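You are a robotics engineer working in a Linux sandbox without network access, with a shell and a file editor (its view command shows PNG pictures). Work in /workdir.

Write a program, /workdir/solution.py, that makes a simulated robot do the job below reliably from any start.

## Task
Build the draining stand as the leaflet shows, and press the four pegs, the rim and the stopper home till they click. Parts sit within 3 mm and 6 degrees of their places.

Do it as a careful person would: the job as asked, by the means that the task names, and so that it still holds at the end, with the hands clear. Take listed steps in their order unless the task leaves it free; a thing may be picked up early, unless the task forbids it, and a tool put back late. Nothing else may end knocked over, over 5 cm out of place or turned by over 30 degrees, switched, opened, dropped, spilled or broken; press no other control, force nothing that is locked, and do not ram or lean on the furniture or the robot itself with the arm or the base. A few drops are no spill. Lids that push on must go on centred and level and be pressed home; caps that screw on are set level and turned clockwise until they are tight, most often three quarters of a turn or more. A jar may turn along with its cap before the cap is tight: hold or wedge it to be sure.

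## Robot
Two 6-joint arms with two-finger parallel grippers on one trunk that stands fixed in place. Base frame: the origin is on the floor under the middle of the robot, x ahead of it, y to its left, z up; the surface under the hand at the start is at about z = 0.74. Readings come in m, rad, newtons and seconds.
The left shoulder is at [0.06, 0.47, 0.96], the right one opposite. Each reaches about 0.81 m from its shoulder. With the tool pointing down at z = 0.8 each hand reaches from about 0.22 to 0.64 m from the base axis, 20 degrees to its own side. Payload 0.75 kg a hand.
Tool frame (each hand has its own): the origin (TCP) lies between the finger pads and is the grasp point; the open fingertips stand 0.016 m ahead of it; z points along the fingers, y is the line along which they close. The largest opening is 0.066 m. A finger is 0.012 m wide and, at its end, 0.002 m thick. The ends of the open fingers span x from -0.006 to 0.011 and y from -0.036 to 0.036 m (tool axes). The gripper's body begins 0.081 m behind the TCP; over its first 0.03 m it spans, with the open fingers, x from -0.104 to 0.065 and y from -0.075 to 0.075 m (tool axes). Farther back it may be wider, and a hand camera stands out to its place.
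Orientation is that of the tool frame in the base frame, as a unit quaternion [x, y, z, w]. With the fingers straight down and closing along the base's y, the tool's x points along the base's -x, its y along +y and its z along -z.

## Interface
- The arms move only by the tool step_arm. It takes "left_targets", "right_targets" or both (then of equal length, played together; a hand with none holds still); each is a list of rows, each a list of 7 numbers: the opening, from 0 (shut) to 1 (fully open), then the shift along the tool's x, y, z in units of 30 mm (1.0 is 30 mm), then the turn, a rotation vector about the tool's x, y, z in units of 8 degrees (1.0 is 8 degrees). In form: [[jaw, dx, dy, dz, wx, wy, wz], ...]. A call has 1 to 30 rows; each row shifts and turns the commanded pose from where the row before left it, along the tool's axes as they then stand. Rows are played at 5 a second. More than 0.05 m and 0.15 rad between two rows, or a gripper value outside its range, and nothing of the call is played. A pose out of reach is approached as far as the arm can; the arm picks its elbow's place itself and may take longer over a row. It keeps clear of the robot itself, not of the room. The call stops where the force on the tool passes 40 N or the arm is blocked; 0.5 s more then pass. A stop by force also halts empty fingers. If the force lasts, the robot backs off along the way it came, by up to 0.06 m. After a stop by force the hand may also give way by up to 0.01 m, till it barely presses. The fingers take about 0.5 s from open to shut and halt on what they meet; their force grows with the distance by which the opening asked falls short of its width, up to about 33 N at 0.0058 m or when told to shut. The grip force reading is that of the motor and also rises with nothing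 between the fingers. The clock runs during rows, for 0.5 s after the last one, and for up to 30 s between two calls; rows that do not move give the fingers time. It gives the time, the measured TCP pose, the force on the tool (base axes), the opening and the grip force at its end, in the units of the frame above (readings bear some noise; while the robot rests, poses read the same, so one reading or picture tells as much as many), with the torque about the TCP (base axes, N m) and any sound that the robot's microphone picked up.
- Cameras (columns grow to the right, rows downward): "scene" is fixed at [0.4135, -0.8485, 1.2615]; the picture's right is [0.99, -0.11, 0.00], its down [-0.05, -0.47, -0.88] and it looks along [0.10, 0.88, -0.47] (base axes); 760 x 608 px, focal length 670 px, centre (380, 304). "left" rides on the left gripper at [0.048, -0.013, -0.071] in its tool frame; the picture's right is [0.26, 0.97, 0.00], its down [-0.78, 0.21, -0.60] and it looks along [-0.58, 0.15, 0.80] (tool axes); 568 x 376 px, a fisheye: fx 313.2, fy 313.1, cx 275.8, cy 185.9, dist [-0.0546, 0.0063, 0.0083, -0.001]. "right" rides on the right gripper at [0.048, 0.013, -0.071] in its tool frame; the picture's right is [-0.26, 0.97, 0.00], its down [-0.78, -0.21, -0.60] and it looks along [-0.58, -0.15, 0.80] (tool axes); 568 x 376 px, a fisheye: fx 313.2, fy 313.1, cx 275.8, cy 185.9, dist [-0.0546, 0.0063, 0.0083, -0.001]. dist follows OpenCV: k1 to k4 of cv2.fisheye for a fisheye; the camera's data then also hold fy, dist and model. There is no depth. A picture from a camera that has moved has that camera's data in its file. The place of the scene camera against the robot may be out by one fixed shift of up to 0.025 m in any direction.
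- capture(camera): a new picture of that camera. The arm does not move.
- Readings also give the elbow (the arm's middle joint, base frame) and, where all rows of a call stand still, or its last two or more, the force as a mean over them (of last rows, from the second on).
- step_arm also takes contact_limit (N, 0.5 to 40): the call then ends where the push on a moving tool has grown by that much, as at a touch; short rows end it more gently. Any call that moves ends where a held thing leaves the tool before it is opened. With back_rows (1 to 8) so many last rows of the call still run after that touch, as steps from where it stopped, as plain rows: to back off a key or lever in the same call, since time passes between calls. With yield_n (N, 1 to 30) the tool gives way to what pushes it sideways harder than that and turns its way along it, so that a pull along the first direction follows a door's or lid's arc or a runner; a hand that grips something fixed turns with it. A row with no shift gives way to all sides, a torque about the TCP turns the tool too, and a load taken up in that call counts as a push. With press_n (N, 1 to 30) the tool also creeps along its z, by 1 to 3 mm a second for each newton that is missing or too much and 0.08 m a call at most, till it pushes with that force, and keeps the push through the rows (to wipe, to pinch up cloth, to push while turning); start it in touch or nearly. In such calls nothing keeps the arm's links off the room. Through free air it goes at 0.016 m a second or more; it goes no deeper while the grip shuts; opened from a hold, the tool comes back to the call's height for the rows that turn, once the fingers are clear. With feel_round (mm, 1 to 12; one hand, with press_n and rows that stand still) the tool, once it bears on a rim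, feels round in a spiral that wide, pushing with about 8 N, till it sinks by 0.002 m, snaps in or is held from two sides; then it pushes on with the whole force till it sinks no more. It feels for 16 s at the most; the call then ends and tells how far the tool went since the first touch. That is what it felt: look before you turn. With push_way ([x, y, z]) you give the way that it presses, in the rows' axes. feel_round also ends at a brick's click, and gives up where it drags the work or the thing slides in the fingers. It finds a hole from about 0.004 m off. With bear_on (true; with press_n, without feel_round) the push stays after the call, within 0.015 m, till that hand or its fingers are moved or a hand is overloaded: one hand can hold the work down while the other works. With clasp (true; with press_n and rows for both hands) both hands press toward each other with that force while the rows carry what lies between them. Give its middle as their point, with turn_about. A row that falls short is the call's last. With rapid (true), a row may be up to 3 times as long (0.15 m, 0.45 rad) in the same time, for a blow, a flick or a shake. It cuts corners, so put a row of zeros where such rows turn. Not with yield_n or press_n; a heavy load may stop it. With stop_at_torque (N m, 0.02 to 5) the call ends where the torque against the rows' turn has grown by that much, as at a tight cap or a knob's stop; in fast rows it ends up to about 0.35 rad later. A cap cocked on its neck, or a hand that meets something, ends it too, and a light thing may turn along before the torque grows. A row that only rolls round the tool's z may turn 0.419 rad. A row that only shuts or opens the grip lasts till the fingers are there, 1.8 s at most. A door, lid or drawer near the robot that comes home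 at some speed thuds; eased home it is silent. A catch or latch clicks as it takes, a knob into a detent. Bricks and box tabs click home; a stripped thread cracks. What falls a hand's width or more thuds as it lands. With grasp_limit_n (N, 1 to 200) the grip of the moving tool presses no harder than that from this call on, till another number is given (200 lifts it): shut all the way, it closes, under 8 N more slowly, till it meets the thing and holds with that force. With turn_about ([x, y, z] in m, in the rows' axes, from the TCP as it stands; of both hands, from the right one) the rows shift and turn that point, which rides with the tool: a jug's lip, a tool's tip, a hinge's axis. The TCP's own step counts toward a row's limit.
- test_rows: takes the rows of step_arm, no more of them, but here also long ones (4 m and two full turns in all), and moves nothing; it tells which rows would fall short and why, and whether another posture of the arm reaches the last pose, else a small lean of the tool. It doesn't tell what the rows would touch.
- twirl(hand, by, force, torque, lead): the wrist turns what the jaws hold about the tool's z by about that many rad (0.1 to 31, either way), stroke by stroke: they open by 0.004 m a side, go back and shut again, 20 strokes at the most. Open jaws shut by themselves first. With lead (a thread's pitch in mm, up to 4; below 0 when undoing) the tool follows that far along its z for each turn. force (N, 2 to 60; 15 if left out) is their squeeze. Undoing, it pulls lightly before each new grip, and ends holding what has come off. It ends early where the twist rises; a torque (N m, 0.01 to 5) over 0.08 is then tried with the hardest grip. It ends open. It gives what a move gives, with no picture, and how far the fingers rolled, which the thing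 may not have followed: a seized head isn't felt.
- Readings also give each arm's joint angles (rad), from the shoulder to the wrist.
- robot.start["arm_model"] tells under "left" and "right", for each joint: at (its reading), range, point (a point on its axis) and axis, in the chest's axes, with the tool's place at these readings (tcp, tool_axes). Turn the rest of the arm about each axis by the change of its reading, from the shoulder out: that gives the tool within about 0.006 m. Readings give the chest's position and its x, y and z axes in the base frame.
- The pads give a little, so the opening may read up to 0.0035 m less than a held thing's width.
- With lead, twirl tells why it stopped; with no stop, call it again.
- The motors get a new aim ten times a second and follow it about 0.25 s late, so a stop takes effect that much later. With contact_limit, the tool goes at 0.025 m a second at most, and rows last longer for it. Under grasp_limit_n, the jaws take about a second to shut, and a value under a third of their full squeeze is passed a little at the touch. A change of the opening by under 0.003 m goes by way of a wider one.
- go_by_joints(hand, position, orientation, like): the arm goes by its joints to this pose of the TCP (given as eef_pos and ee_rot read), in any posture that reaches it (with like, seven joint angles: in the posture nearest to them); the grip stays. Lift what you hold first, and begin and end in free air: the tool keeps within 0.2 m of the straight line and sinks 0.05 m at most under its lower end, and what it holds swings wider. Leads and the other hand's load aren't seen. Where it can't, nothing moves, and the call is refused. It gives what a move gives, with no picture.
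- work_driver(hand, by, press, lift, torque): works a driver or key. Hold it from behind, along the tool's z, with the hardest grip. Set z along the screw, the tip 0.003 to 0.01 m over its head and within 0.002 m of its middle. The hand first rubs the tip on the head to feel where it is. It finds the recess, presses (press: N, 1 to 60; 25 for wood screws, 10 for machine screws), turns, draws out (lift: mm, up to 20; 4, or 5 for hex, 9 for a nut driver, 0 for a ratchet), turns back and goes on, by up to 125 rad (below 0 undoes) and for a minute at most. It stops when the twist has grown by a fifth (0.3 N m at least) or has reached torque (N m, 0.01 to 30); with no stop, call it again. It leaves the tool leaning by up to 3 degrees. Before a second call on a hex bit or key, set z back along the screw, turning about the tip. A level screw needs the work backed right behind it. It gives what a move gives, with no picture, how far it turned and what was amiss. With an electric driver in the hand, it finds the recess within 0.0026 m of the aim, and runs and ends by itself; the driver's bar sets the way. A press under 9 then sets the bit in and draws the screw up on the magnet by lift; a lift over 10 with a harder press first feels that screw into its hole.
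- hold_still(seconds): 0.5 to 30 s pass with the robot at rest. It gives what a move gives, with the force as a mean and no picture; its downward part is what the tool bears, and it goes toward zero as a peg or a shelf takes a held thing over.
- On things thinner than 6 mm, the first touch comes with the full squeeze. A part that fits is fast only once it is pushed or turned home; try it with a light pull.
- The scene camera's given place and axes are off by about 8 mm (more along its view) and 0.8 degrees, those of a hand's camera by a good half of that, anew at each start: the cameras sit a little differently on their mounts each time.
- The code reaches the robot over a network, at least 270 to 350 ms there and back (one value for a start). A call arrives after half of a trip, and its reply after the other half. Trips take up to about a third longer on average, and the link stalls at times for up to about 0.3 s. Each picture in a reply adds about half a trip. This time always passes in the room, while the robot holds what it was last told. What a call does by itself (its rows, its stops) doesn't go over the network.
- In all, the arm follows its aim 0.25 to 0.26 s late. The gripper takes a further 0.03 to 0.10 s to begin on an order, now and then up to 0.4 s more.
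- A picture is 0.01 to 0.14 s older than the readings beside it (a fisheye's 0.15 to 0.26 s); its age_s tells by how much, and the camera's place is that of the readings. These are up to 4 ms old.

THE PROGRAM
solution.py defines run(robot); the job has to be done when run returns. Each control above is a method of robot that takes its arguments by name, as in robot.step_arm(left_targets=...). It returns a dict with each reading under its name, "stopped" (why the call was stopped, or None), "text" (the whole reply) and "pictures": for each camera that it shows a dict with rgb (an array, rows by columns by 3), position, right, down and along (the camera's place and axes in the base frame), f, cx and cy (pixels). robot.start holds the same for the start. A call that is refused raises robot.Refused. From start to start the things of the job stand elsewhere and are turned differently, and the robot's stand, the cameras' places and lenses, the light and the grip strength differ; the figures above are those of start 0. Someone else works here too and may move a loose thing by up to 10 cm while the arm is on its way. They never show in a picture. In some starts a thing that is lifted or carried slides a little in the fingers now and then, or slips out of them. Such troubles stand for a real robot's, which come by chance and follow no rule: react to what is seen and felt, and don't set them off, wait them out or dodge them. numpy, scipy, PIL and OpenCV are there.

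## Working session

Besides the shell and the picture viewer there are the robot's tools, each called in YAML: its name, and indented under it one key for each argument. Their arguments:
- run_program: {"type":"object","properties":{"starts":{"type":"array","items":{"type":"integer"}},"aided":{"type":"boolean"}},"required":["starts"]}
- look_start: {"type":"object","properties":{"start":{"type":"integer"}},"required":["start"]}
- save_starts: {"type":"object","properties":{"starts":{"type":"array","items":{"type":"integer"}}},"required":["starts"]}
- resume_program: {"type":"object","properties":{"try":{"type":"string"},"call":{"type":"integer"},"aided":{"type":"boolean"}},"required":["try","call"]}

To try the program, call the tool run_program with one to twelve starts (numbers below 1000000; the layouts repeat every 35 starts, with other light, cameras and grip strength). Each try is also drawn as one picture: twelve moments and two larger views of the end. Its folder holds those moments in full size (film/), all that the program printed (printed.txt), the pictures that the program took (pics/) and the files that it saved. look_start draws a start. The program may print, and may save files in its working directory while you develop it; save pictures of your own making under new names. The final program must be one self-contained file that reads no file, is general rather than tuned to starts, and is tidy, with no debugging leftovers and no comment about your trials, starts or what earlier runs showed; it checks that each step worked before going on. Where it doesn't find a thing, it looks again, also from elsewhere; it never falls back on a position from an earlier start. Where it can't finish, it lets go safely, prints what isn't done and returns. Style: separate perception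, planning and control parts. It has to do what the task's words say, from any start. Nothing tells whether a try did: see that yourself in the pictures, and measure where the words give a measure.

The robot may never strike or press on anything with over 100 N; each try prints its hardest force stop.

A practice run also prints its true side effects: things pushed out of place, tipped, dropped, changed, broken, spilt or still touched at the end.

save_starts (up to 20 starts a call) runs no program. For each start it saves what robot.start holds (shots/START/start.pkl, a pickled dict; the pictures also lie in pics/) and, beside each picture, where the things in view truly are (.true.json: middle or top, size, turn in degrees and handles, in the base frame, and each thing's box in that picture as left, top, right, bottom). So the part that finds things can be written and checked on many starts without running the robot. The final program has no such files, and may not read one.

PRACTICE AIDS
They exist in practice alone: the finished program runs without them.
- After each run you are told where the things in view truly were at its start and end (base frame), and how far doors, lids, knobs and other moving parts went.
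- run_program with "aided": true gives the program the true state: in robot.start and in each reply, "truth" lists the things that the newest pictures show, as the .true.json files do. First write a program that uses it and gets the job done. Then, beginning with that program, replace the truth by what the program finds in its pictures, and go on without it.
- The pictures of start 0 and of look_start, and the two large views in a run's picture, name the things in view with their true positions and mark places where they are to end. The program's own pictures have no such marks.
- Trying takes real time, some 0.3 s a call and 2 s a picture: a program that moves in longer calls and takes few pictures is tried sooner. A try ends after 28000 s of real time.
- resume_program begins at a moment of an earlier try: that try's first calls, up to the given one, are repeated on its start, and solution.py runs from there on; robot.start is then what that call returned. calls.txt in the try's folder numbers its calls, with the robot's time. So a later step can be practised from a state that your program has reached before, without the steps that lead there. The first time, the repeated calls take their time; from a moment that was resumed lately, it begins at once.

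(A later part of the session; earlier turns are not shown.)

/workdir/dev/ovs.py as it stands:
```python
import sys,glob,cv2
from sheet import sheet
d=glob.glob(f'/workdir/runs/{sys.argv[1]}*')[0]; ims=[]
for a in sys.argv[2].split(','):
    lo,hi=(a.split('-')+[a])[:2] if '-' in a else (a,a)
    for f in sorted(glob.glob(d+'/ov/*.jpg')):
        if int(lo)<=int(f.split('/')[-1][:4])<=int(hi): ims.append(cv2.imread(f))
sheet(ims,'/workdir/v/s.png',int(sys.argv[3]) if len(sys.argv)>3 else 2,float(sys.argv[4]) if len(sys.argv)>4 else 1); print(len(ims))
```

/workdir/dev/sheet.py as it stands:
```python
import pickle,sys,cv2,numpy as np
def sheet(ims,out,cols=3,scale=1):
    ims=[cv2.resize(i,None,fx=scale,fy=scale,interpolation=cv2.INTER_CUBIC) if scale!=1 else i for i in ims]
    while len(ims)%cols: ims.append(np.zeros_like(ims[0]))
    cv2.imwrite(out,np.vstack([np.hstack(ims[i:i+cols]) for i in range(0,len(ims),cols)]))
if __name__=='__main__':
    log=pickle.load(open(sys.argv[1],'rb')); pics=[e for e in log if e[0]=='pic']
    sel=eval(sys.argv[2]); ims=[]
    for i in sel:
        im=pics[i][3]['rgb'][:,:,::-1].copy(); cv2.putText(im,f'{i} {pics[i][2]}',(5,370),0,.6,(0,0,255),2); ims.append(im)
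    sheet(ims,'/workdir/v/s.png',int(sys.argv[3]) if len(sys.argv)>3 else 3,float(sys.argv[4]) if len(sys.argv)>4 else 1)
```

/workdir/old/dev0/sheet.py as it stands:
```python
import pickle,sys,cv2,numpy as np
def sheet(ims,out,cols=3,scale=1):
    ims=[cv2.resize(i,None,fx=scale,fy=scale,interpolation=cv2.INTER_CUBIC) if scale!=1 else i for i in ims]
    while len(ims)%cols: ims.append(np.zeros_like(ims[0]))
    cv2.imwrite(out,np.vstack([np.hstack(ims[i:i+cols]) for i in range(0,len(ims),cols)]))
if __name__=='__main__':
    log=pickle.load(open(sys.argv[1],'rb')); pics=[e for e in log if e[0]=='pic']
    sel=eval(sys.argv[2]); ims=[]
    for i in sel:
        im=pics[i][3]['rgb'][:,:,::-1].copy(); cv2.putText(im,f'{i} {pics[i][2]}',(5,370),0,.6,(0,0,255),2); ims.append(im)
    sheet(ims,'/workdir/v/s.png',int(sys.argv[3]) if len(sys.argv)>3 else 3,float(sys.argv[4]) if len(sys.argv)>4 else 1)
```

run_program:
  starts: [40,44,45,46,47,48,49,51]

```text
start 40: the program ran to its end; ended at 1273 s after 429 calls; force stops 0; side effects: none; picture: runs/015_start40/film.png
truly, at the start (base frame, m): draining base middle [0.529, 0.02, 0.763], turned -89.0 degrees; plate rail middle [0.357, 0.247, 0.761], turned -106.0 degrees; plate rail middle [0.42, 0.283, 0.761], turned -89.0 degrees; peg bar middle [0.374, 0.017, 0.762], turned -89.0 degrees; plate hoop middle [0.548, 0.39, 0.802], turned -89.0 degrees; plate hoop middle [0.548, 0.354, 0.802], turned -89.0 degrees; plate hoop middle [0.549, 0.318, 0.802], turned -89.0 degrees; plate hoop middle [0.55, 0.282, 0.802], turned -89.0 degrees; plate hoop middle [0.55, 0.246, 0.802], turned -89.0 degrees; plate hoop middle [0.551, 0.21, 0.802], turned -89.0 degrees; drain grid middle [0.412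, -0.366, 0.756], turned -1.0 degrees; cutlery sleeve middle [0.512, -0.288, 0.794], turned 6.0 degrees; glass peg middle [0.593, -0.192, 0.806], turned -89.0 degrees; glass peg middle [0.594, -0.237, 0.806], turned -89.0 degrees; glass peg middle [0.594, -0.282, 0.806], turned -89.0 degrees; glass peg middle [0.595, -0.327, 0.806], turned -89.0 degrees
truly, at the end (base frame, m): draining base middle [0.529, 0.02, 0.763], turned -89.0 degrees; plate rail middle [0.357, 0.247, 0.761], turned -106.0 degrees; plate rail middle [0.42, 0.283, 0.761], turned -89.0 degrees; peg bar middle [0.533, 0.493, 0.75], turned 16.0 degrees; plate hoop middle [0.548, 0.39, 0.802], turned -89.0 degrees; plate hoop middle [0.549, 0.354, 0.802], turned -89.0 degrees; plate hoop middle [0.549, 0.318, 0.802], turned -89.0 degrees; plate hoop middle [0.55, 0.282, 0.802], turned -89.0 degrees; plate hoop middle [0.55, 0.246, 0.802], turned -89.0 degrees; plate hoop middle [0.551, 0.21, 0.802], turned -89.0 degrees; cutlery sleeve middle [0.576, -0.084, 0.802], turned 51.0 degrees; glass peg middle [0.593, -0.192, 0.806], turned -89.0 degrees; glass peg middle [0.595, -0.327, 0.806], turned -89.0 degrees; sleeve rim middle [0.576, -0.084, 0.846], turned -4.0 degrees; outlet stopper middle [0.476, -0.085, 0.77], turned -55.0 degrees; hoop block middle [0.549, 0.3, 0.764], turned -89.0 degrees
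Setback: the mat and the base are not made out.
Setback: the grid slipped out of the fingers.
Setback: the sleeve is not home.
Setback: the stopper slipped out of the fingers.
Setback: the peg bar slipped out of the fingers.
Setback: no hand can take the peg bar to its seat.
Setback: no hand can take the peg bar to its seat.
Setback: no hand can take the peg bar to its seat.
Setback: no hand can take the peg bar to its seat.
Setback: no hand can take the peg bar to its seat.
Setback: no hand can take the peg bar to its seat.
Setback: no hand can take the peg bar to its seat.
Setback: no hand can take the peg bar to its seat.
GIVEN UP peg bar

start 44: the program ran to its end; ended at 1061 s after 392 calls; force stops 0; side effects: none; picture: runs/015_start44/film.png
truly, at the start (base frame, m): draining base middle [0.525, 0.015, 0.763], turned -90.0 degrees; plate rail middle [0.365, 0.28, 0.761], turned -90.0 degrees; plate rail middle [0.56, 0.446, 0.749], turned -178.0 degrees; peg bar middle [0.366, 0.047, 0.762], turned -81.0 degrees; plate hoop middle [0.55, 0.385, 0.802], turned -90.0 degrees; plate hoop middle [0.55, 0.349, 0.802], turned -90.0 degrees; plate hoop middle [0.55, 0.313, 0.802], turned -90.0 degrees; plate hoop middle [0.55, 0.277, 0.802], turned -90.0 degrees; plate hoop middle [0.55, 0.241, 0.802], turned -90.0 degrees; plate hoop middle [0.55, 0.205, 0.802], turned -90.0 degrees; drain grid middle [0.506, -0.447, 0.744], turned -163.0 degrees; cutlery sleeve middle [0.335, -0.129, 0.794], turned -120.0 degrees; glass peg middle [0.585, -0.197, 0.806], turned -90.0 degrees; glass peg middle [0.585, -0.242, 0.806], turned -90.0 degrees; glass peg middle [0.585, -0.287, 0.806], turned -90.0 degrees; glass peg middle [0.585, -0.332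, 0.806], turned -90.0 degrees
truly, at the end (base frame, m): draining base middle [0.481, 0.021, 0.763], turned -89.0 degrees; plate rail middle [0.552, 0.057, 0.769], turned -89.0 degrees; plate rail middle [0.482, 0.055, 0.769], turned -89.0 degrees; peg bar middle [0.437, 0.289, 0.762], turned -90.0 degrees; plate hoop middle [0.515, 0.126, 0.806], turned 91.0 degrees; plate hoop middle [0.515, 0.098, 0.806], turned -89.0 degrees; plate hoop middle [0.516, 0.07, 0.806], turned 91.0 degrees; plate hoop middle [0.517, 0.042, 0.806], turned 91.0 degrees; plate hoop middle [0.518, 0.014, 0.806], turned -89.0 degrees; plate hoop middle [0.518, -0.014, 0.806], turned -89.0 degrees; drain grid middle [0.506, -0.447, 0.744], turned -163.0 degrees; cutlery sleeve middle [0.335, -0.129, 0.794], turned -120.0 degrees; glass peg middle [0.585, -0.197, 0.806], turned -90.0 degrees; glass peg middle [0.585, -0.242, 0.806], turned -90.0 degrees; glass peg middle [0.585, -0.287, 0.806], turned -90.0 degrees; glass peg middle [0.585, -0.332, 0.806], turned -90.0 degrees
Setback: the hoop slipped out of the fingers.
Setback: the right arm was stopped in row 16 (right hand): the arm was blocked (hand on the other arm); the commanded pose is now the measured one.
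Setback: the hoop slipped out of the fingers.
Setback: the hoop slipped out of the fingers.
Setback: the hoop slipped out of the fingers.
Setback: the hoop slipped out of the fingers.

start 45: the program ran to its end; ended at 1397 s after 513 calls; force stops 0; side effects: none; picture: runs/015_start45/film.png
truly, at the start (base frame, m): draining base middle [0.478, 0.111, 0.763], turned -89.0 degrees; plate rail middle [0.314, 0.373, 0.761], turned -89.0 degrees; plate rail middle [0.373, 0.505, 0.761], turned -105.0 degrees; peg bar middle [0.323, 0.108, 0.762], turned -89.0 degrees; plate hoop middle [0.497, 0.481, 0.802], turned -89.0 degrees; plate hoop middle [0.498, 0.445, 0.802], turned -89.0 degrees; plate hoop middle [0.498, 0.409, 0.802], turned -89.0 degrees; plate hoop middle [0.499, 0.373, 0.802], turned -89.0 degrees; plate hoop middle [0.499, 0.337, 0.802], turned -89.0 degrees; plate hoop middle [0.5, 0.301, 0.802], turned -89.0 degrees; drain grid middle [0.437, -0.153, 0.756], turned -76.0 degrees; cutlery sleeve middle [0.445, -0.351, 0.768], turned 9.0 degrees; glass peg middle [0.541, -0.101, 0.806], turned -89.0 degrees; glass peg middle [0.542, -0.146, 0.806], turned -89.0 degrees; glass peg middle [0.543, -0.191, 0.806], turned -89.0 degrees; glass peg middle [0.544, -0.236, 0.806], turned -89.0 degrees
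truly, at the end (base frame, m): draining base middle [0.478, 0.111, 0.763], turned -89.0 degrees; plate rail middle [0.314, 0.373, 0.761], turned -89.0 degrees; plate rail middle [0.373, 0.505, 0.761], turned -105.0 degrees; peg bar middle [0.416, 0.144, 0.77], turned -89.0 degrees; plate hoop middle [0.497, 0.481, 0.802], turned -89.0 degrees; plate hoop middle [0.498, 0.445, 0.802], turned -89.0 degrees; plate hoop middle [0.498, 0.409, 0.802], turned -89.0 degrees; plate hoop middle [0.499, 0.373, 0.802], turned -89.0 degrees; plate hoop middle [0.499, 0.337, 0.802], turned -89.0 degrees; plate hoop middle [0.5, 0.301, 0.802], turned -89.0 degrees; cutlery sleeve middle [0.525, 0.008, 0.802], turned -170.0 degrees; glass peg middle [0.415, 0.21, 0.815], turned -15.0 degrees; glass peg middle [0.417, 0.078, 0.814], turned -95.0 degrees; glass peg middle [0.415, 0.166, 0.814], turned 53.0 degrees; glass peg middle [0.416, 0.122, 0.814], turned -15.0 degrees; sleeve rim middle [0.525, 0.008, 0.846], turned 92.0 degrees
Setback: the grid slipped out of the fingers.
Setback: the sleeve lies otherwise than it seemed.
Setback: the sleeve lies otherwise than it seemed.
Setback: the sleeve slipped out of the fingers.
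Setback: the rim slipped out of the fingers.
Setback: the stopper slipped out of the fingers.
Setback: the peg bar slipped out of the fingers.
Setback: the peg slipped out of the fingers.
Setback: the peg cannot be put in as it is held.
Setback: the peg slipped out of the fingers.
Setback: the peg slipped out of the fingers.
Setback: the peg does not enter its seat.
Setback: the peg is not where it was.

start 46: the program ran to its end; ended at 1544 s after 582 calls; force stops 0; side effects: none; picture: runs/015_start46/film.png
truly, at the start (base frame, m): draining base middle [0.525, 0.015, 0.763], turned -90.0 degrees; plate rail middle [0.52, 0.472, 0.749], turned 178.0 degrees; plate rail middle [0.329, 0.33, 0.761], turned 102.0 degrees; peg bar middle [0.344, -0.017, 0.762], turned -71.0 degrees; plate hoop middle [0.55, 0.385, 0.802], turned -90.0 degrees; plate hoop middle [0.55, 0.349, 0.802], turned -90.0 degrees; plate hoop middle [0.55, 0.313, 0.802], turned -90.0 degrees; plate hoop middle [0.55, 0.277, 0.802], turned -90.0 degrees; plate hoop middle [0.55, 0.241, 0.802], turned -90.0 degrees; plate hoop middle [0.55, 0.205, 0.802], turned -90.0 degrees; drain grid middle [0.522, -0.195, 0.756], turned -94.0 degrees; cutlery sleeve middle [0.673, -0.333, 0.782], turned 109.0 degrees; glass peg middle [0.585, -0.197, 0.806], turned -90.0 degrees; glass peg middle [0.585, -0.242, 0.806], turned -90.0 degrees; glass peg middle [0.585, -0.287, 0.806], turned -90.0 degrees; glass peg middle [0.585, -0.332, 0.806], turned -90.0 degrees
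truly, at the end (base frame, m): draining base middle [0.525, 0.015, 0.763], turned -90.0 degrees; plate rail middle [0.52, 0.472, 0.749], turned 178.0 degrees; plate rail middle [0.329, 0.33, 0.761], turned 102.0 degrees; peg bar middle [0.463, 0.05, 0.77], turned -90.0 degrees; plate hoop middle [0.55, 0.385, 0.802], turned -90.0 degrees; plate hoop middle [0.55, 0.349, 0.802], turned -90.0 degrees; plate hoop middle [0.55, 0.313, 0.802], turned -90.0 degrees; plate hoop middle [0.55, 0.277, 0.802], turned -90.0 degrees; plate hoop middle [0.55, 0.241, 0.802], turned -90.0 degrees; plate hoop middle [0.55, 0.205, 0.802], turned -90.0 degrees; cutlery sleeve middle [0.57, -0.09, 0.802], turned 135.0 degrees; glass peg middle [0.464, 0.114, 0.814], turned -133.0 degrees; glass peg middle [0.463, 0.071, 0.814], turned 49.0 degrees; glass peg middle [0.463, 0.028, 0.814], turned -34.0 degrees; glass peg middle [0.463, -0.017, 0.814], turned -44.0 degrees; sleeve rim middle [0.57, -0.09, 0.846], turned 49.0 degrees
Setback: the mat and the base are not made out.
Setback: the grid lies otherwise than it seemed.
Setback: the sleeve slipped out of the fingers.
Setback: the stopper slipped out of the fingers.
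Setback: the peg bar slipped out of the fingers.
Setback: the peg slipped out of the fingers.
Setback: the peg slipped out of the fingers.
Setback: the peg slipped out of the fingers.
Setback: the left arm was stopped in row 16 (left hand): the arm was blocked (upper arm on something outside); the commanded pose is now the measured one.
Setback: the peg slipped out of the fingers.
Setback: the peg cannot be found.

start 47: the program ran to its end; ended at 1732 s after 585 calls; force stops 0; side effects: none; picture: runs/015_start47/film.png
truly, at the start (base frame, m): draining base middle [0.525, 0.015, 0.763], turned -90.0 degrees; plate rail middle [0.463, 0.45, 0.749], turned 176.0 degrees; plate rail middle [0.42, 0.28, 0.761], turned -90.0 degrees; peg bar middle [0.37, 0.015, 0.762], turned -90.0 degrees; plate hoop middle [0.55, 0.385, 0.802], turned -90.0 degrees; plate hoop middle [0.55, 0.349, 0.802], turned -90.0 degrees; plate hoop middle [0.55, 0.313, 0.802], turned -90.0 degrees; plate hoop middle [0.55, 0.277, 0.802], turned -90.0 degrees; plate hoop middle [0.55, 0.241, 0.802], turned -90.0 degrees; plate hoop middle [0.55, 0.205, 0.802], turned -90.0 degrees; drain grid middle [0.499, -0.176, 0.756], turned -23.0 degrees; cutlery sleeve middle [0.384, -0.458, 0.768], turned 177.0 degrees; glass peg middle [0.585, -0.197, 0.806], turned -90.0 degrees; glass peg middle [0.585, -0.242, 0.806], turned -90.0 degrees; glass peg middle [0.585, -0.287, 0.806], turned -90.0 degrees; glass peg middle [0.585, -0.332, 0.806], turned -90.0 degrees
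truly, at the end (base frame, m): draining base middle [0.481, 0.02, 0.763], turned -89.0 degrees; plate rail middle [0.483, 0.054, 0.769], turned -89.0 degrees; plate rail middle [0.553, 0.055, 0.769], turned -89.0 degrees; peg bar middle [0.363, 0.289, 0.762], turned -90.0 degrees; plate hoop middle [0.517, 0.096, 0.806], turned -90.0 degrees; plate hoop middle [0.518, 0.069, 0.806], turned -89.0 degrees; plate hoop middle [0.518, 0.041, 0.806], turned 91.0 degrees; plate hoop middle [0.519, 0.013, 0.806], turned -89.0 degrees; plate hoop middle [0.519, -0.015, 0.806], turned -89.0 degrees; plate hoop middle [0.391, -0.212, 0.756], turned -101.0 degrees; drain grid middle [0.499, -0.176, 0.756], turned -23.0 degrees; cutlery sleeve middle [0.384, -0.458, 0.768], turned 177.0 degrees; glass peg middle [0.585, -0.198, 0.806], turned -90.0 degrees; glass peg middle [0.585, -0.243, 0.806], turned -90.0 degrees; glass peg middle [0.585, -0.288, 0.806], turned -90.0 degrees; glass peg middle [0.585, -0.333, 0.806], turned -90.0 degrees
Setback: the hoop slipped out of the fingers.
Setback: the hoop slipped out of the fingers.
Setback: the hoop cannot be put in as it is held.
Setback: the hoop slipped out of the fingers.
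Setback: the hoop does not enter its seat.
Setback: the hoop slipped out of the fingers.
Setback: the hoop cannot be put down as it is held.
Setback: the hoop slipped out of the fingers.
Setback: the hoop slipped out of the fingers.
Setback: no hand can take the hoop to its seat.
Setback: no hand can take the hoop to its seat.
Setback: no hand can take the hoop to its seat.
Setback: no hand can take the hoop to its seat.
Setback: no hand can take the hoop to its seat.
Setback: no hand can take the hoop to its seat.
Setback: no hand can take the hoop to its seat.
Setback: no hand can take the hoop to its seat.
Setback: no hand can take the hoop to its seat.
GIVEN UP hoop

start 48: the program ran to its end; ended at 1732 s after 636 calls; force stops 4, the hardest at 40 N; side effects: dr hoop3 is still touched; dr rail2 is still touched; dr hoop1 does not stay where it was left; picture: runs/015_start48/film.png
truly, at the start (base frame, m): draining base middle [0.522, 0.033, 0.763], turned -90.0 degrees; plate rail middle [0.479, 0.477, 0.749], turned -15.0 degrees; plate rail middle [0.339, 0.397, 0.761], turned 91.0 degrees; peg bar middle [0.355, 0.098, 0.762], turned -89.0 degrees; plate hoop middle [0.544, 0.403, 0.802], turned -90.0 degrees; plate hoop middle [0.544, 0.367, 0.802], turned -90.0 degrees; plate hoop middle [0.544, 0.331, 0.802], turned -90.0 degrees; plate hoop middle [0.544, 0.295, 0.802], turned -90.0 degrees; plate hoop middle [0.545, 0.259, 0.802], turned -90.0 degrees; plate hoop middle [0.545, 0.223, 0.802], turned -90.0 degrees; drain grid middle [0.709, -0.306, 0.744], turned 36.0 degrees; cutlery sleeve middle [0.487, -0.341, 0.794], turned -111.0 degrees; glass peg middle [0.583, -0.179, 0.806], turned -90.0 degrees; glass peg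 middle [0.584, -0.224, 0.806], turned -90.0 degrees; glass peg middle [0.584, -0.269, 0.806], turned -90.0 degrees; glass peg middle [0.584, -0.314, 0.806], turned -90.0 degrees
truly, at the end (base frame, m): draining base middle [0.37, 0.428, 0.775], turned -91.0 degrees; plate rail middle [0.373, 0.463, 0.777], turned -91.0 degrees; plate rail middle [0.443, 0.462, 0.782], turned -91.0 degrees; peg bar middle [0.432, 0.306, 0.762], turned -91.0 degrees; plate hoop middle [0.349, 0.379, 0.793], turned -145.0 degrees; plate hoop middle [0.527, 0.115, 0.76], turned 6.0 degrees; plate hoop middle [0.391, 0.502, 0.792], turned 154.0 degrees; plate hoop middle [0.573, 0.137, 0.756], turned -3.0 degrees; plate hoop middle [0.491, 0.522, 0.744], turned -45.0 degrees; plate hoop middle [0.634, 0.048, 0.757], turned -180.0 degrees; drain grid middle [0.709, -0.306, 0.744], turned 36.0 degrees; cutlery sleeve middle [0.487, -0.341, 0.794], turned -111.0 degrees; glass peg middle [0.583, -0.179, 0.806], turned -90.0 degrees; glass peg middle [0.584, -0.224, 0.806], turned -90.0 degrees; glass peg middle [0.584, -0.269, 0.806], turned -90.0 degrees; glass peg middle [0.584, -0.314, 0.806], turned -90.0 degrees

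Setback: the base cannot be found.
GIVEN UP hoop
Setback: the hoop slipped out of the fingers.
Setback: the base cannot be found.
Setback: the base cannot be found.
GIVEN UP hoop
Setback: the base cannot be found.
Setback: the base cannot be found.
GIVEN UP hoop
Setback: the left arm was stopped in row 6 (left hand): the force on the tool passed its limit at 40 N (the readings are from after the stop); the commanded pose is now the measured one.
Setback: the left arm was stopped in row 6 (left hand): the force on the tool passed its limit at 40 N (the readings are from after the stop); the commanded pose is now the measured one.
Setback: the hoop cannot be put down as it is held.
Setback: the hoop cannot be put down as it is held.
Setback: the hoop cannot be put down as it is held.
Setback: the hoop cannot be put down as it is held.
Setback: the hoop cannot be put down as it is held.
Setback: the hoop cannot be put down as it is held.
Setback: the hoop cannot be put down as it is held.
Setback: the hoop cannot be put down as it is held.
Setback: the hoop cannot be put down as it is held.
GIVEN UP hoop
Setback: the hoop cannot be put down as it is held.
Setback: the hoop cannot be put down as it is held.
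Setback: the hoop cannot be put down as it is held.
Setback: the hoop cannot be put down as it is held.
Setback: the hoop cannot be put down as it is held.
Setback: the hoop cannot be put down as it is held.
Setback: the hoop cannot be put down as it is held.
Setback: the hoop cannot be put down as it is held.
Setback: the hoop cannot be put down as it is held.
Setback: the hoop cannot be put down as it is held.
Setback: the hoop cannot be put down as it is held.
GIVEN UP hoop
Setback: the hoop cannot be put down as it is held.
Setback: the hoop cannot be put down as it is held.
Setback: the hoop cannot be put down as it is held.
Setback: the hoop cannot be put down as it is held.
Setback: the hoop cannot be put down as it is held.
Setback: the hoop cannot be put down as it is held.
Setback: the hoop cannot be put down as it is held.
Setback: the hoop cannot be put down as it is held.
Setback: the hoop cannot be put down as it is held.
Setback: the hoop cannot be put down as it is held.
Setback: the hoop cannot be put down as it is held.
GIVEN UP hoop
Setback: the hoop cannot be put down as it is held.
Setback: the hoop cannot be put down as it is held.
Setback: the hoop cannot be put down as it is held.
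Setback: the hoop cannot be put down as it is held.

start 49: the program ran to its end; ended at 1664 s after 643 calls; force stops 0; side effects: none; picture: runs/015_start49/film.png
truly, at the start (base frame, m): draining base middle [0.521, 0.035, 0.763], turned -91.0 degrees; plate rail middle [0.339, 0.373, 0.761], turned 70.0 degrees; plate rail middle [0.441, 0.325, 0.761], turned -102.0 degrees; peg bar middle [0.382, 0.007, 0.762], turned -96.0 degrees; plate hoop middle [0.551, 0.405, 0.802], turned -91.0 degrees; plate hoop middle [0.55, 0.369, 0.802], turned -91.0 degrees; plate hoop middle [0.55, 0.333, 0.802], turned -91.0 degrees; plate hoop middle [0.549, 0.297, 0.802], turned -91.0 degrees; plate hoop middle [0.549, 0.261, 0.802], turned -91.0 degrees; plate hoop middle [0.548, 0.225, 0.802], turned -91.0 degrees; drain grid middle [0.412, -0.303, 0.756], turned 5.0 degrees; cutlery sleeve middle [0.431, -0.228, 0.794], turned 13.0 degrees; glass peg middle [0.578, -0.178, 0.806], turned -91.0 degrees; glass peg middle [0.578, -0.223, 0.806], turned -91.0 degrees; glass peg middle [0.577, -0.268, 0.806], turned -91.0 degrees; glass peg middle [0.576, -0.313, 0.806], turned -91.0 degrees
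truly, at the end (base frame, m): draining base middle [0.521, 0.035, 0.763], turned -91.0 degrees; plate rail middle [0.339, 0.373, 0.761], turned 70.0 degrees; plate rail middle [0.441, 0.325, 0.761], turned -102.0 degrees; peg bar middle [0.459, 0.07, 0.77], turned 89.0 degrees; plate hoop middle [0.551, 0.405, 0.802], turned -91.0 degrees; plate hoop middle [0.55, 0.369, 0.802], turned -91.0 degrees; plate hoop middle [0.55, 0.333, 0.802], turned -91.0 degrees; plate hoop middle [0.549, 0.297, 0.802], turned -91.0 degrees; plate hoop middle [0.549, 0.261, 0.802], turned -91.0 degrees; plate hoop middle [0.548, 0.225, 0.802], turned -91.0 degrees; drain grid middle [0.61, -0.58, 0.744], turned -64.0 degrees; cutlery sleeve middle [0.564, -0.07, 0.802], turned 29.0 degrees; glass peg middle [0.46, 0.135, 0.814], turned -145.0 degrees; glass peg middle [0.46, 0.09, 0.814], turned -120.0 degrees; glass peg middle [0.459, 0.046, 0.814], turned -120.0 degrees; glass peg middle [0.458, 0.003, 0.814], turned -104.0 degrees
Setback: the grid slipped out of the fingers.
Setback: the grid cannot be found.
Setback: the grid cannot be found.
GIVEN UP grid
Setback: the sleeve slipped out of the fingers.
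Setback: the rim slipped out of the fingers.
Setback: the peg bar slipped out of the fingers.
Setback: the peg slipped out of the fingers.
Setback: the peg slipped out of the fingers.
Setback: the peg slipped out of the fingers.

start 51: the program ran to its end; ended at 1435 s after 548 calls; force stops 0; side effects: none; picture: runs/015_start51/film.png
truly, at the start (base frame, m): draining base middle [0.525, 0.015, 0.763], turned -90.0 degrees; plate rail middle [0.351, 0.301, 0.761], turned -110.0 degrees; plate rail middle [0.445, 0.437, 0.759], turned -103.0 degrees; peg bar middle [0.334, -0.019, 0.762], turned -100.0 degrees; plate hoop middle [0.55, 0.385, 0.802], turned -90.0 degrees; plate hoop middle [0.55, 0.349, 0.802], turned -90.0 degrees; plate hoop middle [0.55, 0.313, 0.802], turned -90.0 degrees; plate hoop middle [0.55, 0.277, 0.802], turned -90.0 degrees; plate hoop middle [0.55, 0.241, 0.802], turned -90.0 degrees; plate hoop middle [0.55, 0.205, 0.802], turned -90.0 degrees; drain grid middle [0.494, -0.348, 0.756], turned 109.0 degrees; cutlery sleeve middle [0.59, -0.429, 0.782], turned -91.0 degrees; glass peg middle [0.585, -0.197, 0.806], turned -90.0 degrees; glass peg middle [0.585, -0.242, 0.806], turned -90.0 degrees; glass peg middle [0.585, -0.287, 0.806], turned -90.0 degrees; glass peg middle [0.585, -0.332, 0.806], turned -90.0 degrees
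truly, at the end (base frame, m): draining base middle [0.529, 0.015, 0.763], turned -88.0 degrees; plate rail middle [0.351, 0.301, 0.761], turned -110.0 degrees; plate rail middle [0.445, 0.437, 0.759], turned -103.0 degrees; peg bar middle [0.466, 0.048, 0.77], turned -88.0 degrees; plate hoop middle [0.55, 0.385, 0.802], turned -90.0 degrees; plate hoop middle [0.55, 0.349, 0.802], turned -90.0 degrees; plate hoop middle [0.55, 0.313, 0.802], turned -90.0 degrees; plate hoop middle [0.55, 0.277, 0.802], turned -90.0 degrees; plate hoop middle [0.55, 0.241, 0.802], turned -90.0 degrees; plate hoop middle [0.55, 0.205, 0.802], turned -90.0 degrees; cutlery sleeve middle [0.578, -0.087, 0.802], turned 117.0 degrees; glass peg middle [0.464, 0.113, 0.814], turned -47.0 degrees; glass peg middle [0.467, -0.018, 0.814], turned -146.0 degrees; glass peg middle [0.465, 0.069, 0.814], turned 38.0 degrees; glass peg middle [0.466, 0.025, 0.814], turned -28.0 degrees; sleeve rim middle [0.577, -0.088, 0.846], turned 48.0 degrees
Setback: the grid slipped out of the fingers.
Setback: the grid slipped out of the fingers.
Setback: the sleeve slipped out of the fingers.
Setback: the rim slipped out of the fingers.
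Setback: the rim has not gone into its seat.
Setback: the rim slipped out of the fingers.
Setback: the peg slipped out of the fingers.
Setback: the stopper slipped out of the fingers.
Setback: no hand can take the stopper to its seat.
Setback: the peg bar slipped out of the fingers.
Setback: the peg slipped out of the fingers.
Setback: the peg slipped out of the fingers.
Setback: the peg does not come to hang over its seat.
```

```bash
cd /workdir; for r in 40 44 45 46 47 48 49 51; do grep -h "stock" runs/015_start$r/say.txt | cut -c1-100 | tr '\n' '|'; echo; done; echo; grep -v "aligned\|pecked\|press \|watch\|settle\|held " runs/015_start48/say.txt | tail -n +9 | cut -c1-140 | awk '$1>150' | head -90
```

```text
34 stock 0.31 cast [0.08 0.03] [ 0.01 -0.03]|68 stock 0.77 cast [ 0.13 -0.07] [ 0.02 -0.03]|
34 stock 0.79 cast [ 0.02 -0.04] [-0.02 -0.  ]|
34 stock 0.79 cast [ 0.05 -0.06] [ 0.03 -0.02]|
34 stock 0.47 cast [ 0.06 -0.09] [ 0.02 -0.04]|68 stock 0.76 cast [ 0.06 -0.08] [ 0.03 -0.05]|
34 stock 0.79 cast [ 0.01 -0.08] [ 0.03 -0.1 ]|
34 stock 0.78 cast [ 0.03 -0.05] [ 0.03 -0.04]|
34 stock 0.78 cast [ 0.01 -0.02] [-0.01 -0.  ]|
34 stock 0.79 cast [ 0.   -0.01] [-0.03  0.  ]|

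152    gripped 7.2 of 8
156 INJECT drop of hoop at row 2/18
158 SETBACK the hoop slipped out of the fingers
172    found hoop 0.9 [577.23 178.56 755.86] T90
172  direct None staged 4.557094138277163
172  aside hoop to [431.93 569.79 743.89] yaw 30
172  grip hoop left cost 1.5 (35, 0, 50) lean 9 gap 17
178    gripped 7.3 of 8
180    MOVED hoop [ -4.44  -5.97 -12.33  11.02  20.75   2.51] 0 0.00 -> 51 0.49
180    set down at [454.17 531.27 743.89] drop 4 unrest 0
180 INJECT drop of hoop at row 10/34
181 SETBACK the hoop slipped out of the fingers
196    found hoop 0.81 [563.73 180.61 757.35] T90
196  direct None staged 4.614023534328067
196  aside hoop to [479.71 576.05 743.89] yaw 0
196  grip hoop left cost 1.5 (35, 0, 50) lean 9 gap 25
203    gripped 10.8 of 8
203 SETBACK the grip on the hoop is 11 mm wide
205  direct None staged 4.6285131700062925
205  aside hoop to [479.68 576.04 743.89] yaw 0
205  grip hoop left cost 1.5 (35, 0, 50) lean 9 gap 25
207    MOVED hoop [ 1.66  0.2  -0.5  -0.32  1.51 -1.69] 68 0.60 -> 90 0.77
213    gripped 3.9 of 8
215    set down at [479.68 531.56 743.89] drop 0 unrest 0
215 INJECT drop of hoop at row 16/23
217 SETBACK the hoop slipped out of the fingers
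225    found hoop 0.07 [481.51 534.02 801.28] T90
231    found hoop 0.71 [581.86 171.81 758.15] T93
231  direct None staged 4.5789690063333595
231  aside hoop to [432.43 569.88 743.89] yaw 30
231  grip hoop left cost 1.5 (35, 0, 50) lean 7 gap 25
237    gripped 7.0 of 8
239    set down at [454.67 531.36 743.89] drop 0 unrest 0
243 SETBACK the left arm was stopped in row 9 (left hand): the force on the tool passed its limit at 40 N (the readings are from after the s
243    set down at [454.86 506.35 743.89] drop 4 unrest 0
245    MOVED hoop [ -2.65   0.52  10.4   -0.11 -15.01   1.37] 28 0.37 -> 59 0.98
246 SETBACK the left arm was stopped in row 8 (left hand): the force on the tool passed its limit at 40 N (the readings are from after the s
246    set down at [454.86 506.35 743.89] drop 8 unrest 0
253    MOVED hoop [ 4.72 11.88  0.79  0.69  0.69  7.29] 35 0.24 -> 86 0.63
253  grip hoop left cost 0.8 (0, 0, 86) lean 20 gap 25
255    MOVED hoop [ 2.48 -1.03 -0.05 -0.39 -0.05  0.41] 53 0.77 -> 62 0.85
258    gripped 6.9 of 8
260 INJECT drop of hoop at row 5/18
262 SETBACK the hoop slipped out of the fingers
277    found hoop 0.86 [570.34 137.2  755.83] T90
277  grip hoop left cost 0.8 (0, 0, 86) lean 20 gap 25
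282    gripped 7.2 of 8
290    over ['hoop']: miss 4.67 h 30.1 tilt 2.3 l0.83 r0.81 F [  9.1 -10.1   1.7] gap 7.1
301    found base 0.04 [427.01  37.63 762.13] T0
308    found base 0.03 [426.97  37.6  762.13] T0
326    found base 0.08 [426.95  37.58 762.13] T0
343    found base 0.09 [426.92  37.53 762.13] T0
343 SETBACK the base cannot be found
343 == checkpoint hoop real 1449 cpu 165
343 GIVEN UP
343    set down at [357.08 255.26 800.17] drop 0 unrest 74
345    MOVED hoop [ 7.68  0.07 -2.46  0.5  -5.23  1.12] 18 0.58 -> 33 1.00
352 == checkpoint hoop real 1498 cpu 167
352  grip hoop left cost 0.3 (0, 0, 86) lean 20 gap 25
357    gripped 6.9 of 8
359 INJECT drop of hoop at row 9/19
361 SETBACK the hoop slipped out of the fingers
375    MOVED hoop [-3.29  0.16 -0.29 -0.32  0.54 -0.03] 34 0.42 -> 50 0.64
375    found hoop 0.88 [363.06 252.37 775.75] T90
375  grip hoop left cost 0.3 (0, 0, 86) lean 20 gap 25
380    gripped 6.7 of 8
388    over ['hoop']: miss 0.80 h 33.1 tilt 0.2 l0.70 r0.91 F [-8.3 12.1 -3.6] gap 6.7
399    found base 0.09 [426.91  37.58 762.14] T0
408    found base 0.07 [426.9   37.57 762.15] T0
426    found base 0.12 [426.9   37.58 762.15] T0
443    found base 0.12 [426.87  37.59 762.15] T0
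443 SETBACK the base cannot be found
448    over ['hoop']: miss 1.33 h 34.5 tilt 0.5 l0.73 r0.89 F [-2.5  3.8 -1.3] gap 6.7
457    found base 0.02 [426.88  37.6  762.15] T0
464    found base 0.06 [426.88  37.61 762.16] T0
482    found base 0.06 [426.91  37.61 762.15] T0
499    found base 0.08 [426.89  37.62 762.15] T0
499 SETBACK the base cannot be found
499 == checkpoint hoop real 2015 cpu 213
499 GIVEN UP
499    set down at [355.76 355.13 806.42] drop 0 unrest 70
508 == checkpoint hoop real 2066 cpu 215
508  direct 2.6355458668321576 staged 4.681212824428426
508  grip hoop left cost 2.6 (35, 0, 50) lean 50 gap 25
511    MOVED hoop [ 4.44  1.61 -2.25 -2.47  1.72 -2.4 ] 94 0.61 -> 146 0.97
515    gripped 7.4 of 8
517    MOVED hoop [ 1.96 -8.57  0.05 -5.21  0.59  8.29] 61 0.64 -> 72 0.73
523    over ['hoop']: miss 2.21 h 32.6 tilt 1.1 l0.91 r0.85 F [-3.8  2.6  1. ] gap 7.4
532    found base 0.09 [426.88  37.62 762.16] T0
538    found base 0.09 [426.87  37.63 762.16] T0
```

```bash
cd /workdir/dev && python ovs.py 015_start48 172-245 4 0.55; grep -n "" ../runs/015_start48/say.txt | awk -F: '{print $2 $3 $4}' | awk '$1>=172 && $1<=243' | grep settle | cut -c1-100
```

```text
15
176    settle [-0.44 -0.25 -0.83]
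201    settle [-1.14 -0.12  0.79]
209    settle [ 1.73 -0.73  4.7 ]
210    settle [ 0.47 -1.12  2.26]
211    settle [ 0.47 -1.35  1.28]
235    settle [-0.44  0.19  0.82]
```

View /workdir/v/s.png

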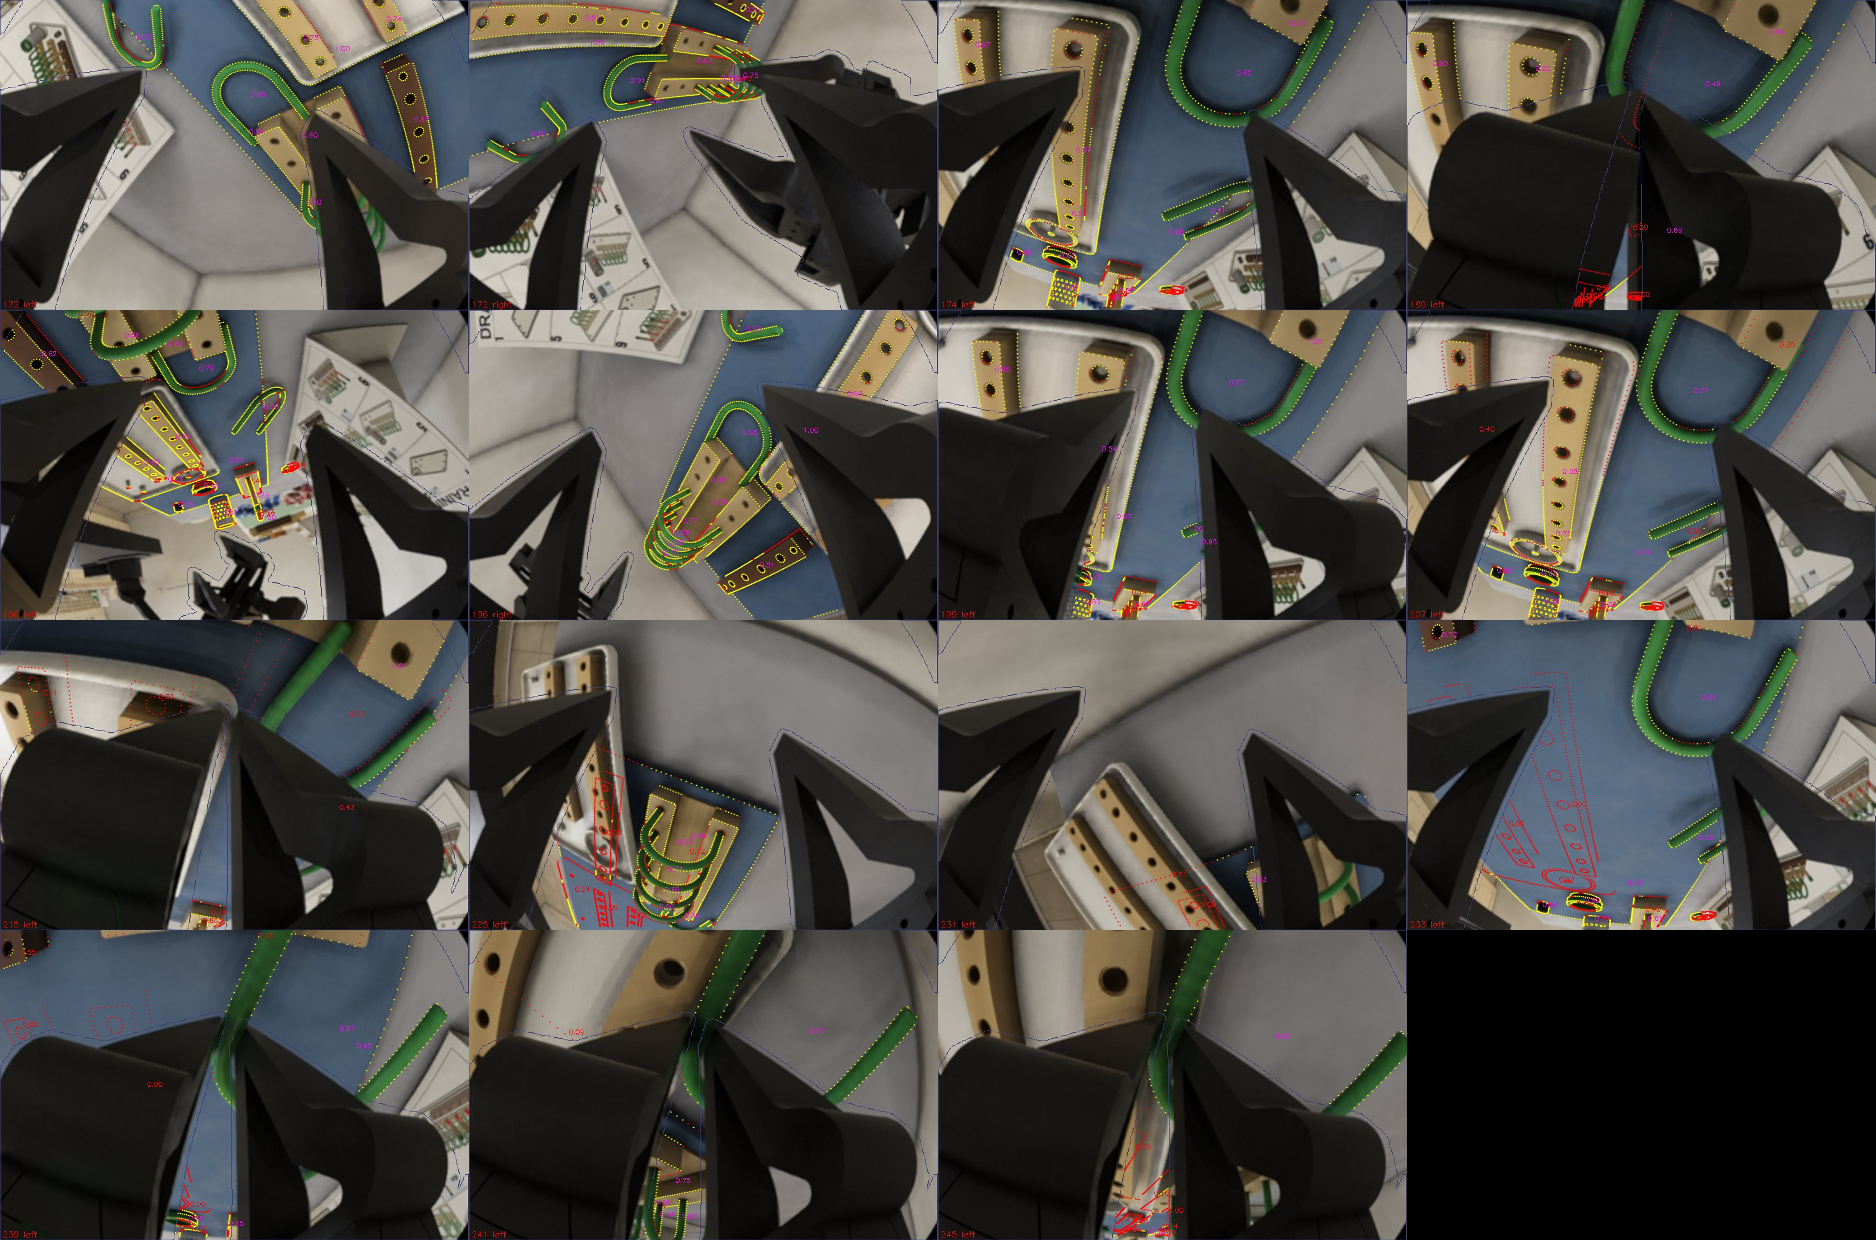

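```bash
cd /workdir && F='aligned\|pecked\|press \|watch\|settle\|held \|gripped\|checkpoint'; echo == 40; grep -v "$F" runs/015_start40/say.txt | cut -c1-130 | awk '$1>68' | head -52; echo == 47;  grep -v "$F\|over \|left True" runs/015_start47/say.txt | cut -c1-130 | awk '$1>140' | head -70
```

```text
== 40
76 INJECT drop of grid at row 2/22
78 SETBACK the grid slipped out of the fingers
93    found grid 0.92 [ 405.83 -308.21  755.48] T0
93  grip grid right cost 1.2 (0, 0, 7.3) lean 30 gap 66
105    over ['base', 'grid']: miss 1.27 h 32.1 tilt 0.5 r0.61 l0.77 F [ 0.5 -0.1  1.1] gap 47.4
112    left True False rel [103.42  45.61   7.2 ]: miss 0.94 h 0.4 tilt 0.6 r0.76 l0.84 
112  grip sleeve right cost 0.6 (0, 0, 72) lean 30 gap 66
114    MOVED sleeve [ 3.32 -1.56 -1.28 -0.76 -1.46  0.06] 91 0.66 -> 105 0.76
124    over ['base', 'sleeve']: miss 1.02 h 31.2 tilt 0.2 r0.73 l0.92 F [-5.  -4.9  0. ] gap 55.2
133    left True False rel [107.09  45.02   7.32]: miss 3.20 h 0.5 tilt 2.0 r0.53 l0.85 
133 SETBACK the sleeve is not home
133  grip sleeve right cost 0.6 (0, 0, 72) lean 29 gap 66
135    MOVED sleeve [ 4.87  4.24 -3.01  2.55 -2.55  1.94] 60 0.44 -> 68 0.49
143    over ['base', 'sleeve']: miss 2.03 h 28.2 tilt 0.3 r0.65 l0.43 F [-5.8 -3.6 -4.8] gap 56.1
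152    left True False rel [105.08  44.58   6.61]: miss 1.20 h -0.2 tilt 0.6 r0.52 l0.95 
152  grip rim right cost 0.4 (0, 0, 12) lean 30 gap 66
164    over ['base', 'rim']: miss 1.57 h 24.4 tilt 0.6 r0.59 l0.71 F [-11.   -8.5  -2.6] gap 56.4
169    heard snap
173    left True True rel [104.52  45.31  85.24]: miss 0.25 h 0.9 tilt 0.5 r0.81 l0.86 
173  grip stopper right cost 0.1 (0, 0, 12) lean 10 gap 41
182 INJECT drop of stopper at row 7/29
184 SETBACK the stopper slipped out of the fingers
192    found stopper 0.93 [ 580.4  -430.92  749.94] T180
192  direct None staged 2.7447741355328463
192  aside stopper to [ 475.93 -316.77  764.  ] yaw -150
192  grip stopper right cost 1.5 (0, 0, 12) lean 45 gap 41
200    set down at [ 470.93 -308.11  764.  ] drop 0 unrest 0
207  grip stopper right cost 1.2 (0, 0, 12) lean 45 gap 41
219    over ['base', 'stopper']: miss 3.86 h 27.2 tilt 1.1 r1.00 l1.00 F [ 7.2  4.7 -0.5] gap 23.0
227    heard snap
231    left True True rel [103.57 -54.77   7.52]: miss 0.24 h 0.7 tilt 0.8 r1.00 l0.99 
231 base shift [-0.  0.  0.]
231  grip peg bar left cost 0.2 (0, 0, np.float64(11.0)) lean 10 gap 45
239 INJECT drop of peg bar at row 3/11
241 SETBACK the peg bar slipped out of the fingers
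256    found peg bar 0.64 [406.87  74.2  765.96] T90
256  direct None staged 1.9033379132413435
256  aside peg bar to [505.78 512.14 749.  ] yaw 150
256  grip peg bar left cost 0.9 (0, np.float64(10.0), np.float64(10.0)) lean 0 gap 37
264    set down at [509.   517.71 756.66] drop 0 unrest 40
278    MOVED hoop holder [-0.44 -1.82  0.02  0.01  0.   -0.05] 131 0.67 -> 163 0.84
278    found peg bar 0.79 [529.6  506.26 747.76] T175
278 SETBACK no hand can take the peg bar to its seat
278  direct None staged inf
278  grip peg bar left cost 0.3 (0, 0, np.float64(11.0)) lean 3 gap 45
285    set down at [534.27 493.35 751.09] drop 0 unrest 87
298    found peg bar 0.94 [533.51 493.32 748.07] T180
298 SETBACK no hand can take the peg bar to its seat
298  direct None staged inf
298  grip peg bar left cost 0.3 (0, 0, np.float64(11.0)) lean 1 gap 45
305    set down at [534.17 493.38 751.42] drop 0 unrest 89
318    found peg bar 0.92 [534.71 494.22 747.95] T179
== 47
145  grip hoop right cost 2.7 (35, 0, 50) lean 40 gap 25
156    MOVED hoop [  0.12 -12.11   2.58  -0.65   2.06  10.34] 51 0.52 -> 91 0.91
156 INJECT drop of hoop at row 5/43
158 SETBACK the hoop slipped out of the fingers
172    found hoop 0.57 [414.41 -90.32 799.49] T91
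184    found hoop 0.62 [ 428.93 -192.79  755.92] T90
184  grip hoop left cost 1.6 (0, 0, 86) lean 27 gap 25
192 SETBACK the hoop cannot be put in as it is held
192    set down at [464.95 240.57 797.7 ] drop 0 unrest 88
192 INJECT drop of hoop at row 8/24
194 SETBACK the hoop slipped out of the fingers
209    found hoop 0.92 [429.18 178.77 769.38] T73
209  grip hoop left cost 2.1 (35, 0, 50) lean 23 gap 25
235 SETBACK the hoop does not enter its seat
249  grip hoop left cost 1.1 (0, 0, 86) lean 27 gap 25
279  grip hoop left cost 0.9 (0, 0, 86) lean 27 gap 25
286 INJECT drop of hoop at row 11/17
288 SETBACK the hoop slipped out of the fingers
302    found hoop 0.85 [587.82  46.76 771.18] T107
302  direct None staged 7.537614649978337
302  aside hoop to [477.64 493.75 743.89] yaw -120
302  grip hoop left cost 3.9 (35, 0, 50) lean 31 gap 25
312    MOVED hoop [-0.09  0.05 -5.38 15.98 -5.57 -8.6 ] 16 0.18 -> 80 0.85
312 SETBACK the hoop cannot be put down as it is held
313    set down at [389.22 490.83 743.89] drop 8 unrest 0
313 INJECT drop of hoop at row 24/41
314    heard thud
315 SETBACK the hoop slipped out of the fingers
323    MOVED hoop holder [-1.3   2.39 -0.01  0.    0.    0.21] 154 0.71 -> 173 0.80
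323    found hoop 0.8 [415.37 348.97 765.31] T100
323  direct None staged 4.295829188877915
323  aside hoop to [425.78 493.76 743.89] yaw 120
323  grip hoop left cost 1.2 (35, 0, 50) lean 10 gap 25
331    set down at [464.31 516.   743.89] drop 0 unrest 0
338  grip hoop left cost 2.8 (35, 0, 50) lean 30 gap 25
363  grip hoop left cost 0.5 (0, 0, 86) lean 20 gap 25
365    MOVED hoop [-0.85  0.49 -1.16  0.66 -0.42 -0.68] 38 0.69 -> 46 0.85
383  grip hoop left cost 0.2 (0, 0, 86) lean 20 gap 25
385    MOVED hoop holder [ 0.2  -2.18  0.01  0.   -0.01  0.03] 85 0.59 -> 131 0.90
390 INJECT drop of hoop at row 9/17
392 SETBACK the hoop slipped out of the fingers
407    found hoop 0.86 [572.84 124.81 770.03] T90
407  direct None staged 5.963844143235298
407  aside hoop to [475.53 538.44 743.89] yaw 60
407  grip hoop left cost 2.8 (35, 0, 50) lean 38 gap 17
415    set down at [514.05 516.19 743.89] drop 0 unrest 0
422  grip hoop left cost 2.7 (35, 0, 50) lean 30 gap 25
433    MOVED hoop [ 9.9   4.3   0.78  1.01 -0.71 -9.76] 65 0.76 -> 85 0.99
445  direct None staged inf
445  aside hoop to [ 394.15 -195.49  755.89] yaw 30
445  grip hoop right cost 1.1 (35, 0, 50) lean 0 gap 25
453    set down at [ 416.39 -234.02  755.89] drop 0 unrest 0
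460 SETBACK no hand can take the hoop to its seat
460  direct None staged inf
460  aside hoop to [ 391.34 -164.61  755.89] yaw 0
460  grip hoop right cost 1.4 (35, 0, 50) lean 0 gap 25
468    set down at [ 391.34 -209.09  755.89] drop 0 unrest 0
475 SETBACK no hand can take the hoop to its seat
475  direct None staged inf
475  aside hoop to [ 394.19 -195.49  755.89] yaw 30
475  grip hoop right cost 1.1 (35, 0, 50) lean 0 gap 25
483    set down at [ 416.43 -234.01  755.89] drop 0 unrest 0
490 SETBACK no hand can take the hoop to its seat
490  direct None staged inf
490  aside hoop to [ 391.35 -164.61  755.89] yaw 0
490  grip hoop right cost 1.4 (35, 0, 50) lean 0 gap 25
498    set down at [ 391.35 -209.1   755.89] drop 0 unrest 0
505 SETBACK no hand can take the hoop to its seat
505  direct None staged inf
505  aside hoop to [ 394.19 -195.49  755.89] yaw 30
```

```bash
cd /workdir && cat runs/01[2-5]*/say.txt | grep " held " | awk '{printf "%.1f\n", $3}' | sort | uniq -c; grep -h -B3 " held 0.[0-4]\| held -" runs/01[2-5]*/say.txt | grep "grip \|held\|gripped" | cut -c1-100 | head -30
```

```text
      4 0.2
      3 0.3
      5 0.4
      8 0.5
     11 0.6
     52 0.7
     53 0.8
     79 0.9
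     56 1.0
324    gripped 27.4 of 28
326    held 0.26 gap 27.4
393    gripped 12.6 of 13.8
395    held 0.45 gap 12.6
416    gripped 12.5 of 13.8
418    held 0.23 gap 12.5
357    gripped 12.5 of 13.8
359    held 0.40 gap 12.5
382    gripped 12.6 of 13.8
384    held 0.24 gap 12.6
401    gripped 12.5 of 13.8
403    held 0.32 gap 12.5
401  grip peg right cost 1.5 (0, 0, 91) lean 60 gap 31
406    gripped 12.5 of 13.8
408    held 0.18 gap 12.5
99    gripped 55.5 of 57
101    held 0.41 gap 55.5
348    gripped 12.5 of 13.8
350    held 0.47 gap 12.5
324    gripped 12.5 of 13.8
326    held 0.32 gap 12.6
379  grip peg right cost 0.5 (0, 0, 91) lean 30 gap 31
385    gripped 12.3 of 13.8
387    held 0.38 gap 12.3
432    gripped 12.7 of 13.8
434    held 0.45 gap 12.7
178    gripped 7.3 of 8
180    held 0.49 gap 9.1
213    gripped 3.9 of 8
215    held 0.23 gap 4.2
```

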